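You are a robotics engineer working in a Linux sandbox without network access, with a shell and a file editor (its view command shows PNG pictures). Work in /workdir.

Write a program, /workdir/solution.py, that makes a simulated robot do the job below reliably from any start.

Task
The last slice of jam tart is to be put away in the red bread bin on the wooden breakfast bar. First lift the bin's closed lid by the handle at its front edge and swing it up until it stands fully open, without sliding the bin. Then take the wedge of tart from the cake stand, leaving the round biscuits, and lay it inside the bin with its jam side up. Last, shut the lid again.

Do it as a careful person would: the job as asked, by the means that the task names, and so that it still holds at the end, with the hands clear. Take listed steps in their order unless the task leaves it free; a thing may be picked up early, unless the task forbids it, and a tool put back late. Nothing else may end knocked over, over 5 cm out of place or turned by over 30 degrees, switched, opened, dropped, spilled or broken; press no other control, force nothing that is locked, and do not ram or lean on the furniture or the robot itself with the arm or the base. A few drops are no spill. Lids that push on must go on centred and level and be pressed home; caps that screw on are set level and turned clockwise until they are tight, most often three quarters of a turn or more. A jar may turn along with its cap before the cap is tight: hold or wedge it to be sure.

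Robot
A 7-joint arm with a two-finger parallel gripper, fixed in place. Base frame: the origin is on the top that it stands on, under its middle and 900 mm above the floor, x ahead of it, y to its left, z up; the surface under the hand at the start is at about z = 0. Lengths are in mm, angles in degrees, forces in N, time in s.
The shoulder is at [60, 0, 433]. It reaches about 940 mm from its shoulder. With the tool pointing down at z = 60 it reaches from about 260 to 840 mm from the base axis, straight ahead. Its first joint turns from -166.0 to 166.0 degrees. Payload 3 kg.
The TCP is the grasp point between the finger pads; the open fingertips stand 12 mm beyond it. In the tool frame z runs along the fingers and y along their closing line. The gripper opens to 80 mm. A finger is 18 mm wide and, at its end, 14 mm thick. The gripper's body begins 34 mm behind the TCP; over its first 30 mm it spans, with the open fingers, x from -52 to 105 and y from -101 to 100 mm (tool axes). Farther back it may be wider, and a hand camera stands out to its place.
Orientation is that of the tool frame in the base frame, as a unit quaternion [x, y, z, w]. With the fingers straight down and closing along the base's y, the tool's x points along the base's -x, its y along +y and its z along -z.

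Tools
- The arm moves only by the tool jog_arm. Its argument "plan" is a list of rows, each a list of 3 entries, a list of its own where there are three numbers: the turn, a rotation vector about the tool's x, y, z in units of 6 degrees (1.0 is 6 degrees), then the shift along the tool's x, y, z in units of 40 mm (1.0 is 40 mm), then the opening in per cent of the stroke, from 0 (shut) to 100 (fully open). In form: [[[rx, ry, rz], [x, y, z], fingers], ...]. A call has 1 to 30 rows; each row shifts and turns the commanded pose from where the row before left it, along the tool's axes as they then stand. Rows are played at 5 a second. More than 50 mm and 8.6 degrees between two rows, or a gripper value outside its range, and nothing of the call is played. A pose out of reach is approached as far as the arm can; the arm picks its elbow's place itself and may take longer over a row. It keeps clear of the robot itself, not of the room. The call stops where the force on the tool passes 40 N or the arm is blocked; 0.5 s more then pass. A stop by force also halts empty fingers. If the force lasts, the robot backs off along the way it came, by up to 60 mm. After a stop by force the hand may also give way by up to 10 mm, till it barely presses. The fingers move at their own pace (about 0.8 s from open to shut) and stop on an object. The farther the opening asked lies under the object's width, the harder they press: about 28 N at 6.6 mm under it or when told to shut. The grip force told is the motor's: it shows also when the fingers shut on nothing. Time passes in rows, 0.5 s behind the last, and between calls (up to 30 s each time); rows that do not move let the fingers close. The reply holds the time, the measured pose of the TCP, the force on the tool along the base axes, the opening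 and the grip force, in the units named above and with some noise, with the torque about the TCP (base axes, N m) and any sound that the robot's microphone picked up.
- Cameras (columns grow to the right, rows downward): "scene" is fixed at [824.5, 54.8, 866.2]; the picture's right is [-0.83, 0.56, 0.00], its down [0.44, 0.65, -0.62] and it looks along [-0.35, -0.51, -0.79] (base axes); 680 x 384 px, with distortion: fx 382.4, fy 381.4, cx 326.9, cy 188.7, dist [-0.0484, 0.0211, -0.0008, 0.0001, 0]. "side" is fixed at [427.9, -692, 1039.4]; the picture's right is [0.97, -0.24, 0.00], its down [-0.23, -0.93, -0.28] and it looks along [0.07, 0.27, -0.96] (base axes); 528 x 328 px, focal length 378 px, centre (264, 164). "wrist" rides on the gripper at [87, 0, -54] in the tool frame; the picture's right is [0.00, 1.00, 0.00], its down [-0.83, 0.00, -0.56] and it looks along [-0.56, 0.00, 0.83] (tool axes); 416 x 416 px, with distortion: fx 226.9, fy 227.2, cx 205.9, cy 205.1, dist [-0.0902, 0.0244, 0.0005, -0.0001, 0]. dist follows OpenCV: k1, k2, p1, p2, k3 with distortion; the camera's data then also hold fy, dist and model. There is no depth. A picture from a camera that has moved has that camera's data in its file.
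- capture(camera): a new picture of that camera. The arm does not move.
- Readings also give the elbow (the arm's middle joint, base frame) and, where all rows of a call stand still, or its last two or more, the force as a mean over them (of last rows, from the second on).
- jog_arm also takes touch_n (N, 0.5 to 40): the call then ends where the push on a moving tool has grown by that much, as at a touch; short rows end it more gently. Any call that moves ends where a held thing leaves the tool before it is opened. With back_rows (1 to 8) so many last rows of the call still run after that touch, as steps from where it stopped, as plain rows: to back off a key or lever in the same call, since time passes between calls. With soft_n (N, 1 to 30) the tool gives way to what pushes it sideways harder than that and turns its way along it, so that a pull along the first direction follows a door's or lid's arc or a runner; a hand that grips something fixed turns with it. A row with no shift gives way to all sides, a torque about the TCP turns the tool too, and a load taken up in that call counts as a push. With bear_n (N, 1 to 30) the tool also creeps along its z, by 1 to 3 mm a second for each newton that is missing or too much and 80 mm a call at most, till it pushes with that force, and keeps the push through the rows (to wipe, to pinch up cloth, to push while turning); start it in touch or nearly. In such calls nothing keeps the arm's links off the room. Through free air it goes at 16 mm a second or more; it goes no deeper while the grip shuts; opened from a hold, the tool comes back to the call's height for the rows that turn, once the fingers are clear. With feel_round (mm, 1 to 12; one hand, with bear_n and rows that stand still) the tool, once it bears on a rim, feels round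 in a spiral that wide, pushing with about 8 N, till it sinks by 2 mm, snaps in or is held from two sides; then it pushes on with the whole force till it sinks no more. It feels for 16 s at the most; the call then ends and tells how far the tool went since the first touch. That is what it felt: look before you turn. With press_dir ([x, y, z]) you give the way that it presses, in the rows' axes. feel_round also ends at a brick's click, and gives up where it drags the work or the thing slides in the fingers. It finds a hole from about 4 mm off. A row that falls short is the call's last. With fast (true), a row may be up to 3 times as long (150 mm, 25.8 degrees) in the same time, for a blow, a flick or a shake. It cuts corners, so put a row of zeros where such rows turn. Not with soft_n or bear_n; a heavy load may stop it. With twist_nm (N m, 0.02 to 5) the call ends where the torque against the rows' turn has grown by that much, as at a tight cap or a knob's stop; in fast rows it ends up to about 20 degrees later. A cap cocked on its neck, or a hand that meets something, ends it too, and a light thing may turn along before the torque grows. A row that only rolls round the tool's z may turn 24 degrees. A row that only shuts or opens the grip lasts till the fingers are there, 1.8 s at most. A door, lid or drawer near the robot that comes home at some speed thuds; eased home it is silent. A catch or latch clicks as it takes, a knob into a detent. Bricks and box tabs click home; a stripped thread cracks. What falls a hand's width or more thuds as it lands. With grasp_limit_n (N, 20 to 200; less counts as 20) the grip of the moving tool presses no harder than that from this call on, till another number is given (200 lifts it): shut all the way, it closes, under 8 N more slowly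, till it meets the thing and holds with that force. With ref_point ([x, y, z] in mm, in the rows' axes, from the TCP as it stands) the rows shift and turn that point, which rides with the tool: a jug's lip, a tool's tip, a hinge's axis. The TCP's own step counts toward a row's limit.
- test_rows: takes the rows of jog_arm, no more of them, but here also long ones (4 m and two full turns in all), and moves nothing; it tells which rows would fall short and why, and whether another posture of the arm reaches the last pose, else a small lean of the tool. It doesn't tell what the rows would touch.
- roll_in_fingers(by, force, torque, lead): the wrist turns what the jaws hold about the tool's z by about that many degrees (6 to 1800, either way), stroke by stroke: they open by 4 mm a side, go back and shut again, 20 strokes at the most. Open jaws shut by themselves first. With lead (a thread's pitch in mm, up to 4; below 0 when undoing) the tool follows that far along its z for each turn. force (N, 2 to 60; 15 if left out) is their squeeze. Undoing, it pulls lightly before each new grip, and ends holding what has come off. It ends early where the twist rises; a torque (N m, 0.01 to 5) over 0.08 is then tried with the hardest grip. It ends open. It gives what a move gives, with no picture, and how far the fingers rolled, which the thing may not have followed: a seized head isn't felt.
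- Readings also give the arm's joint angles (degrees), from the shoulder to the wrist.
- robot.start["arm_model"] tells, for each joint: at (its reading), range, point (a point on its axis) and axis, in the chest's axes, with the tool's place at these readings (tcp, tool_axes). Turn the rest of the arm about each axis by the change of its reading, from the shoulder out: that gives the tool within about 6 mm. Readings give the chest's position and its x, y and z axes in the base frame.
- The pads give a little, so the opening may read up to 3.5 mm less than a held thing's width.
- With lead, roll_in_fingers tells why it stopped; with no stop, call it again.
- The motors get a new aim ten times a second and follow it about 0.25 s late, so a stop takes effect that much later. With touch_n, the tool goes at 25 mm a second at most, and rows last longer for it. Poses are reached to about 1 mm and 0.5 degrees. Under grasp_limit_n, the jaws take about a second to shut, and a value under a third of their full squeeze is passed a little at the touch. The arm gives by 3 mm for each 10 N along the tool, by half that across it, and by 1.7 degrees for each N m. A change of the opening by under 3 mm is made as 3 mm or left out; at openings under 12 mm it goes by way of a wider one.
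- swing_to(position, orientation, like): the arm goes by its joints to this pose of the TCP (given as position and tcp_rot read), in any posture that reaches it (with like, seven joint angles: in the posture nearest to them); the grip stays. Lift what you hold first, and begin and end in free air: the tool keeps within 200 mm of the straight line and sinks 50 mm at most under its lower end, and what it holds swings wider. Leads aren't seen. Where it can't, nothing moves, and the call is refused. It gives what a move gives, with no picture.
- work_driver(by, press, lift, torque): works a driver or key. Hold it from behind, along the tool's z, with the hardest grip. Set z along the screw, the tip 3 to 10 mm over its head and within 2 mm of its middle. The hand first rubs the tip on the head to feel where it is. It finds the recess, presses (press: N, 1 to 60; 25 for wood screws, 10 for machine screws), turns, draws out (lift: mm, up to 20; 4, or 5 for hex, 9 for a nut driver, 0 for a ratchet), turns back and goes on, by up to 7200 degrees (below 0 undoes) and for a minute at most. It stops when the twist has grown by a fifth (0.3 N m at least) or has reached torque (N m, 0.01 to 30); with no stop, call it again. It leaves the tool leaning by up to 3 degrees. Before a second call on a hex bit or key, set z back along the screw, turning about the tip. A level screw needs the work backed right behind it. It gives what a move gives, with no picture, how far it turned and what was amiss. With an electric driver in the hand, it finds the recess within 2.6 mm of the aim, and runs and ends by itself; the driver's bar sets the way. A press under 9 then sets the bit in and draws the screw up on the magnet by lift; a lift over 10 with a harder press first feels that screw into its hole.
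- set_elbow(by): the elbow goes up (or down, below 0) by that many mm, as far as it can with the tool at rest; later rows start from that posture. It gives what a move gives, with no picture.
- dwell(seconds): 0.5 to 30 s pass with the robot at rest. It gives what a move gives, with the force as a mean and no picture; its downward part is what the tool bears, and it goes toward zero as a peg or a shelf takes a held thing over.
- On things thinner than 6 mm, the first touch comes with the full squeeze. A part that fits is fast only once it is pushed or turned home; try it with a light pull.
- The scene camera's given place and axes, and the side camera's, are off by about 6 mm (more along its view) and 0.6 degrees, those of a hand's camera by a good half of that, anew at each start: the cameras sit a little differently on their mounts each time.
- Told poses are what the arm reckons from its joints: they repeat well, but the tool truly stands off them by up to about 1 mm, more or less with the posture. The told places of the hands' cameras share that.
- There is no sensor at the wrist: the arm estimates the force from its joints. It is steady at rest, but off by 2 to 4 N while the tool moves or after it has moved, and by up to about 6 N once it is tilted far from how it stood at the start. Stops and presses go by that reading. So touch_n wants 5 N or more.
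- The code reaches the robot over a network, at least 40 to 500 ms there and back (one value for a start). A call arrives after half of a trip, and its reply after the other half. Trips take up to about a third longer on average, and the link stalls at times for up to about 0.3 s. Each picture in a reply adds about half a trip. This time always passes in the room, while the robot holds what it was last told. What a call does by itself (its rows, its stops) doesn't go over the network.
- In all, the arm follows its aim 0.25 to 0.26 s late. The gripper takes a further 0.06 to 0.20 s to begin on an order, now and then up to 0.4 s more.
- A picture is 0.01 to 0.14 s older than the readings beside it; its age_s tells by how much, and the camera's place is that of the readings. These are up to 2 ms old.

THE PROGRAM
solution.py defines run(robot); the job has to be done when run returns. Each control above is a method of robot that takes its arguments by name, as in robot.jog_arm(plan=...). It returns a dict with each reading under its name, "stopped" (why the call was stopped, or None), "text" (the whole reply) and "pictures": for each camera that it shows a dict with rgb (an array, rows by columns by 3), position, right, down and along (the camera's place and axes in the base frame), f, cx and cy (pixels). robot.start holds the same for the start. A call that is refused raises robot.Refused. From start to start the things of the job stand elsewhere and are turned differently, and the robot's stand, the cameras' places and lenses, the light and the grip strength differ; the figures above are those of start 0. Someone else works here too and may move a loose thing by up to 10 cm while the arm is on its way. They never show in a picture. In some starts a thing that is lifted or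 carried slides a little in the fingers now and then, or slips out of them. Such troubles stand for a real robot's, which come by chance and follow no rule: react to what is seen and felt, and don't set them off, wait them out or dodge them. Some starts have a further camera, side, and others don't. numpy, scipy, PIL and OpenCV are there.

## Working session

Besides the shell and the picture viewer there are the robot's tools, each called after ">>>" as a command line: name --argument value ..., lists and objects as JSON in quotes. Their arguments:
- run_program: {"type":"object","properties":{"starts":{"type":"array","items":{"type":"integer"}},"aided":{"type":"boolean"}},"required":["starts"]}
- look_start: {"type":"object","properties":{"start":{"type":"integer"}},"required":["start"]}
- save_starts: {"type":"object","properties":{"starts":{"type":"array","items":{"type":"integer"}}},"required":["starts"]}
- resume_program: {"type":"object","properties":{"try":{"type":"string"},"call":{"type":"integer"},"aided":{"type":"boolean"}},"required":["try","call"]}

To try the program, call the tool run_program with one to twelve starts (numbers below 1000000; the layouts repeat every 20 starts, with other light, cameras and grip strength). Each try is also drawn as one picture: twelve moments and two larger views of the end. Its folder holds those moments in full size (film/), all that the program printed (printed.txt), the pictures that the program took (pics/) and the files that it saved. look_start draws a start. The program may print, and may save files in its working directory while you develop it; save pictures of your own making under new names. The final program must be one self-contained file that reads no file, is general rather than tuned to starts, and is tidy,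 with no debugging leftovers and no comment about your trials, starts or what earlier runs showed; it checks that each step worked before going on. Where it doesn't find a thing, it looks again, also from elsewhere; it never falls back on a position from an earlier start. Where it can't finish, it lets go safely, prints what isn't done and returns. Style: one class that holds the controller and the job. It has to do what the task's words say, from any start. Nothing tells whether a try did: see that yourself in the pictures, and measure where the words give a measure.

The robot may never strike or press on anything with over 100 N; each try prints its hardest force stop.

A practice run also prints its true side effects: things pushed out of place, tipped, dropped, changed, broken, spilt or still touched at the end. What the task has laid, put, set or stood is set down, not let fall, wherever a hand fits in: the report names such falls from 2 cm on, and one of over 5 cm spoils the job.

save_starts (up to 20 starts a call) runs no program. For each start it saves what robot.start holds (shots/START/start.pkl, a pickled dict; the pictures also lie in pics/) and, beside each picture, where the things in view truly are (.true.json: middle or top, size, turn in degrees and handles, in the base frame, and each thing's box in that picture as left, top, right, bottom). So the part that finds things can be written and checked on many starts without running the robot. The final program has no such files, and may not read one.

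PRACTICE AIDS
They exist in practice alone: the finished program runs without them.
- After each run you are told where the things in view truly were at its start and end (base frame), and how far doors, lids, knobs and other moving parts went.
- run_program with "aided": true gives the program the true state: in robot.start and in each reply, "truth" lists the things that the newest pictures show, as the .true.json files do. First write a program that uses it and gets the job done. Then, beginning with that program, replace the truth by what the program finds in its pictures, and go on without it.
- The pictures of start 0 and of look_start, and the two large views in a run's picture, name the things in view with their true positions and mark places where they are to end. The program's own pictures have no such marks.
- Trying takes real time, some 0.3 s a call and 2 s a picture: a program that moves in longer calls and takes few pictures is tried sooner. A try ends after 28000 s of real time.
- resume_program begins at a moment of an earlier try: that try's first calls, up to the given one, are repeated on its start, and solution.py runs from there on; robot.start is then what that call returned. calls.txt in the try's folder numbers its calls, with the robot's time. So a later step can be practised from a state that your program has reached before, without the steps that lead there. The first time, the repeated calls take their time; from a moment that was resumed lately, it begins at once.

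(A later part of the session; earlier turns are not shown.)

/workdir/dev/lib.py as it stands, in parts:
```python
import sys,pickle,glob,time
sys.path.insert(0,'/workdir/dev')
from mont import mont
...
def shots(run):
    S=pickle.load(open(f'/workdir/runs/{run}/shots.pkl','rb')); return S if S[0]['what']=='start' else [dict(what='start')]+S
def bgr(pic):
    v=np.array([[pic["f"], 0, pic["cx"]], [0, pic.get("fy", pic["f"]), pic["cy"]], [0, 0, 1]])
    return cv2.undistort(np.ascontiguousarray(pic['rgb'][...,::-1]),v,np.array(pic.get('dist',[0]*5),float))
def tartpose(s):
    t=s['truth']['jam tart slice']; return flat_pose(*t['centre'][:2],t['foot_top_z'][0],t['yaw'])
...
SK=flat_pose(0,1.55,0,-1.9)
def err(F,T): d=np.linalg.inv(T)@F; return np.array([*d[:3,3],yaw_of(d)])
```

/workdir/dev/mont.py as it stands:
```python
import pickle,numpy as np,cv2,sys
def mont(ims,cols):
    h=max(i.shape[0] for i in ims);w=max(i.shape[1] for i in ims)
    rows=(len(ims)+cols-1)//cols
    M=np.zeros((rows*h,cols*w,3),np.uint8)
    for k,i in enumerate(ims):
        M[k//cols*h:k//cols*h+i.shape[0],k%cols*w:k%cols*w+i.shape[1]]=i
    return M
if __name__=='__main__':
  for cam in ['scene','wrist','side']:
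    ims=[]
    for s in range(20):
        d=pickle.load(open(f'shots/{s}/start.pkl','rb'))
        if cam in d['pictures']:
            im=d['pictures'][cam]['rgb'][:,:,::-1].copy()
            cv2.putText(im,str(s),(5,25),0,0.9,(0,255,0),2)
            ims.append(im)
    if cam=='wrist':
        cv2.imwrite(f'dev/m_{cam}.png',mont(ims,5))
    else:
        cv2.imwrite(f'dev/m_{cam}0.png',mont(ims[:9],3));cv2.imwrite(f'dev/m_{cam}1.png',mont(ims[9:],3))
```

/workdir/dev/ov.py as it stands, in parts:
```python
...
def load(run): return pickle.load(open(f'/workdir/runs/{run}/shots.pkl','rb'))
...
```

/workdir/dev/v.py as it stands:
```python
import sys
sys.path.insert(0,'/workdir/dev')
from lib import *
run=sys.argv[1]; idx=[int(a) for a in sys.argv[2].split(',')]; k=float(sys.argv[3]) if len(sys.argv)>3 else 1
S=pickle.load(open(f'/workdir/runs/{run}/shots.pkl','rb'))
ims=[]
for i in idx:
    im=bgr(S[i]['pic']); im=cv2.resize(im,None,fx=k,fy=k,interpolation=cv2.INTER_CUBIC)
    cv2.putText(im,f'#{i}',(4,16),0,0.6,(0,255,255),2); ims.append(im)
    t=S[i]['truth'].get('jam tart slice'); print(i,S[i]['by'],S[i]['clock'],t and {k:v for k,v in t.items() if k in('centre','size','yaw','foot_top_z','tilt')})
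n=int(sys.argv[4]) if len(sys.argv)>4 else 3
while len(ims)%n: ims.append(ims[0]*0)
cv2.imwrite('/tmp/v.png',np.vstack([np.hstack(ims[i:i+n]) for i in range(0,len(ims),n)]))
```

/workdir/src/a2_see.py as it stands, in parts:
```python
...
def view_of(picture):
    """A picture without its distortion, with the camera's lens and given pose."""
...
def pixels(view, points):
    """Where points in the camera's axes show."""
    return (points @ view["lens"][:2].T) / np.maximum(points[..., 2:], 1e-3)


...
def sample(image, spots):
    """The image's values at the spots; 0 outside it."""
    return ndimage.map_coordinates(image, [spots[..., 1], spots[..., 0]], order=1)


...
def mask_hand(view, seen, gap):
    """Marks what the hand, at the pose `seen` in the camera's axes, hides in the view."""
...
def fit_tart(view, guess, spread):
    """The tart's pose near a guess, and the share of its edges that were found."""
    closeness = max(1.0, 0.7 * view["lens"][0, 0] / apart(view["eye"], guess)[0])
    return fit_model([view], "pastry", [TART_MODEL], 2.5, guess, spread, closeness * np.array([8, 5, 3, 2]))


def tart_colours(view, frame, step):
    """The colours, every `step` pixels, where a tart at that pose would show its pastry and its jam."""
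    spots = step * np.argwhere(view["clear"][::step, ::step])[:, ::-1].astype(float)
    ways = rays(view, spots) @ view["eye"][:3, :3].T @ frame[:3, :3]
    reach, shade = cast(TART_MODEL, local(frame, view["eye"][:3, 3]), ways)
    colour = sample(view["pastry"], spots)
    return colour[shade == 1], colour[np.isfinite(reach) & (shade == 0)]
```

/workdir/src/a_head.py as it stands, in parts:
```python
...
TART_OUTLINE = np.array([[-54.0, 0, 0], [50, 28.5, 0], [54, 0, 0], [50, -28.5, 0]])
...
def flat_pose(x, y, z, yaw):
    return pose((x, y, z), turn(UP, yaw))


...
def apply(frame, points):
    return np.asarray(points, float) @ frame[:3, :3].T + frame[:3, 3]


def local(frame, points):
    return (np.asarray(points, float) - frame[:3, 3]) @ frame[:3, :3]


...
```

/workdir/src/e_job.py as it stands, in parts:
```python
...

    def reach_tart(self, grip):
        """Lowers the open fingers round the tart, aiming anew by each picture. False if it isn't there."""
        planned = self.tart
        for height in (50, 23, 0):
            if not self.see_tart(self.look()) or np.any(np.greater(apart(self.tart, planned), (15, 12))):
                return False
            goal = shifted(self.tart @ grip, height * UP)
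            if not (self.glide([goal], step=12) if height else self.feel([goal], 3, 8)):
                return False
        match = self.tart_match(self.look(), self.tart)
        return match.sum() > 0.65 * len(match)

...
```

```bash
cd /workdir; sed -n '/pinch/,$p' runs/029_start3/log.txt | cut -c1-200 | head -8; python3 dev/v.py 029_start3 13,14,15,17 1.1 2
```

```text
64 pinch True W 40.4 asked 39.9 hand [ 4.5  0.2 15.3] [40.4] 40.2/1.3 40.2/1.5 40.2/1.0 40.2/0.6 40.2/1.2
66 #12 held 0 0.0 40.2/0.9 tilt 0 slid [-0.5 -0.5 -0.5  0.3]
72 #13 held 0 0.2 40.2/1.2 tilt 0 slid [-0.4 -0.7 -1.1 -0.3]
81 LOST at [355.5 489.6  89.8]
86 LOST at [355.5 489.6  89.8]
91 #14 tart False
98 #15 tart False
106 #16 tart False
13 see_held 71.9 {'centre': [473.0, 376.0, 129.0], 'size': [108.0, 57.0, 17.0], 'yaw': -78.0, 'tilt': 0, 'foot_top_z': [121.0, 138.0]}
14 find_tart 91.3 {'centre': [397.0, 412.0, 14.0], 'size': [108.0, 57.0, 17.0], 'yaw': -65.0, 'tilt': 172, 'foot_top_z': [0.0, 29.0]}
15 find_tart 98.5 {'centre': [397.0, 412.0, 14.0], 'size': [108.0, 57.0, 17.0], 'yaw': -65.0, 'tilt': 172, 'foot_top_z': [0.0, 29.0]}
17 find_tart 108.8 {'centre': [397.0, 412.0, 14.0], 'size': [108.0, 57.0, 17.0], 'yaw': -65.0, 'tilt': 172, 'foot_top_z': [0.0, 29.0]}
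```

View /tmp/v.png

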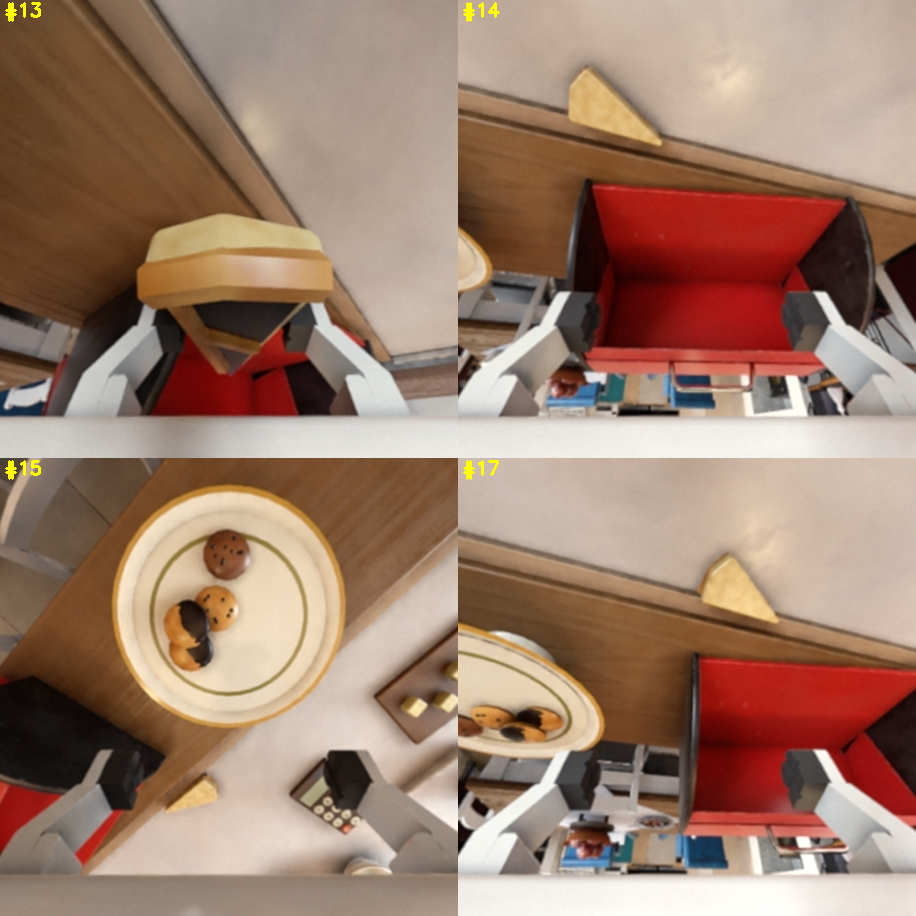

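```bash
cd /workdir; python3 - <<'E'
import sys; sys.path.insert(0,'dev')
from lib import *
ims=[]
for run,i in (('029_start13',7),('029_start13',21),('029_start14',12),('029_start14',22),('029_start28',16),('029_start3',14)):
    S=pickle.load(open(f'runs/{run}/shots.pkl','rb')); s=S[i]; v=view_of(s['pic']); eye=v['eye']@s['mount']
    c=pixels(v,local(eye,s['truth']['jam tart slice']['centre'])); h=60 if s['by']=='find_tart' else 150
    def crop(a): return cv2.resize(cv2.getRectSubPix(np.ascontiguousarray(a),(2*h,2*h),tuple(map(float,c))),(200,200),interpolation=cv2.INTER_CUBIC)
    def g(a,lo,hi): return cv2.cvtColor(np.clip((crop(a.astype(np.float32))-lo)/(hi-lo)*255,0,255).astype(np.uint8),cv2.COLOR_GRAY2BGR)
    ims.append(np.vstack([crop(bgr(s['pic'])),g(v['pastry'],-0.1,0.6),g(v['pastry']-v['red'],-0.4,0.8)]))
cv2.imwrite('/tmp/v.png',np.hstack(ims))
E
```

```text
(no output)
```

View /tmp/v.png

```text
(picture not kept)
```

```bash
cd /workdir; cat > dev/set.py <<'E'
import sys; sys.path.insert(0,'/workdir/dev')
from lib import *
def mkview(s):
    v=view_of(s['pic']); v['hand']=v['eye']@np.linalg.inv(s['camera']); v['eye']=v['eye']@s['mount']
    mask_hand(v,np.linalg.inv(s['camera']@s['mount']),s['gap']); return v
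def items(pats=('019','020','029'),by=('find_tart','reach_tart')):
    for p in pats:
        for d in sorted(glob.glob(f'/workdir/runs/{p}_*')):
            try: S=pickle.load(open(d+'/shots.pkl','rb'))
            except Exception: continue
            for i,s in enumerate(S):
                if s['what']=='wrist' and s['by'] in by and 'jam tart slice' in s['truth']: yield d.split('/')[-1].replace('start',''),i,s
def inview(v,T):
    q=pixels(v,local(v['eye'],apply(T,TART_OUTLINE+(0,0,15)))); return sample(v['clear'],q).mean()
E
cat > dev/ev7.py <<'E'
from set import *
import collections
R=collections.defaultdict(list); rng=np.random.default_rng(0)
for name,i,s in items():
    t=s['truth']['jam tart slice']
    if t['tilt']>2 or name in('019_7','019_5','019_3','020_3'): continue
    T=tartpose(s)@SK; v=mkview(s)
    if inview(v,T)<0.99 or s['tool'][2,3]<T[2,3]+25: continue
    grp=('plate' if T[2,3]>90 else 'bin',  'far' if s['by']=='find_tart' else 'near')
    G=T@flat_pose(*rng.normal(0,2,2),0,rng.normal(0,2)); p0=v['pastry']
    for k in (0,0.3,0.5,0.7,1.0):
        v['pastry']=p0-k*v['red']; F,sh=fit_tart(v,G,(8,8,.5,.1,.1,8)); a,b=tart_colours(v,F,3)
        R[grp+(k,)].append([sh,*np.abs(err(F,T)[[0,1,3]]),np.median(a)-np.median(b) if len(b) else np.nan])
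for k in sorted(R):
    A=np.array(R[k]); print(k,len(A),'share min/10%/med',np.percentile(A[:,0],[0,10,50]),'err90',np.percentile(A[:,1:4],90,axis=0),'max',A[:,1:4].max(0),'contrast',np.nanpercentile(A[:,4],[0,10]))
E
cd dev; python3 ev7.py
```

```text
('bin', 'far', 0) 21 share min/10%/med [0.43 0.46 0.52] err90 [4.91 2.78 3.54] max [8.15 4.7  4.56] contrast [0.01 0.05]
('bin', 'far', 0.3) 21 share min/10%/med [0.43 0.46 0.54] err90 [3.32 3.42 2.49] max [5.95 5.   3.  ] contrast [0.06 0.09]
('bin', 'far', 0.5) 21 share min/10%/med [0.47 0.48 0.61] err90 [3.02 2.58 1.98] max [5.39 4.5  2.08] contrast [0.08 0.1 ]
('bin', 'far', 0.7) 21 share min/10%/med [0.47 0.49 0.64] err90 [2.81 2.25 1.49] max [5.33 4.27 1.52] contrast [0.1  0.13]
('bin', 'far', 1.0) 21 share min/10%/med [0.52 0.55 0.68] err90 [2.72 2.   1.03] max [5.12 4.15 1.2 ] contrast [0.12 0.15]
('bin', 'near', 0) 3 share min/10%/med [0.66 0.69 0.82] err90 [1.48 2.12 0.59] max [1.49 2.21 0.63] contrast [0.32 0.32]
('bin', 'near', 0.3) 3 share min/10%/med [0.72 0.74 0.8 ] err90 [1.12 1.99 0.6 ] max [1.13 2.06 0.61] contrast [0.38 0.39]
('bin', 'near', 0.5) 3 share min/10%/med [0.8  0.81 0.88] err90 [1.06 1.93 0.65] max [1.09 1.98 0.69] contrast [0.43 0.44]
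('bin', 'near', 0.7) 3 share min/10%/med [0.79 0.81 0.9 ] err90 [1.08 1.9  0.65] max [1.14 1.94 0.69] contrast [0.48 0.48]
('bin', 'near', 1.0) 3 share min/10%/med [0.79 0.81 0.9 ] err90 [1.04 1.87 0.66] max [1.12 1.9  0.7 ] contrast [0.56 0.56]
('plate', 'far', 0) 36 share min/10%/med [0.5  0.71 0.81] err90 [2.28 1.28 0.73] max [3.   3.02 1.12] contrast [0.08 0.15]
('plate', 'far', 0.3) 36 share min/10%/med [0.52 0.73 0.85] err90 [2.29 1.32 0.73] max [2.99 2.95 1.21] contrast [0.12 0.15]
('plate', 'far', 0.5) 36 share min/10%/med [0.53 0.73 0.86] err90 [2.27 1.31 0.66] max [2.97 2.87 1.21] contrast [0.14 0.15]
('plate', 'far', 0.7) 36 share min/10%/med [0.53 0.75 0.87] err90 [2.24 1.29 0.76] max [2.96 2.71 1.19] contrast [0.14 0.16]
('plate', 'far', 1.0) 36 share min/10%/med [0.56 0.76 0.88] err90 [2.17 1.25 0.76] max [2.95 2.61 1.16] contrast [0.15 0.16]
('plate', 'near', 0) 96 share min/10%/med [0.26 0.67 0.83] err90 [1.35 1.2  0.72] max [9.26 4.59 6.25] contrast [0.15 0.2 ]
('plate', 'near', 0.3) 96 share min/10%/med [0.27 0.69 0.85] err90 [1.36 1.19 0.66] max [9.14 4.63 6.17] contrast [0.16 0.21]
('plate', 'near', 0.5) 96 share min/10%/med [0.29 0.69 0.85] err90 [1.37 1.18 0.64] max [8.9  4.69 6.04] contrast [0.17 0.21]
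('plate', 'near', 0.7) 96 share min/10%/med [0.27 0.7  0.85] err90 [1.38 1.21 0.62] max [7.9  4.75 5.76] contrast [0.17 0.22]
('plate', 'near', 1.0) 96 share min/10%/med [0.26 0.7  0.84] err90 [1.39 1.19 0.65] max [6.29 4.53 5.93] contrast [0.16 0.23]
```

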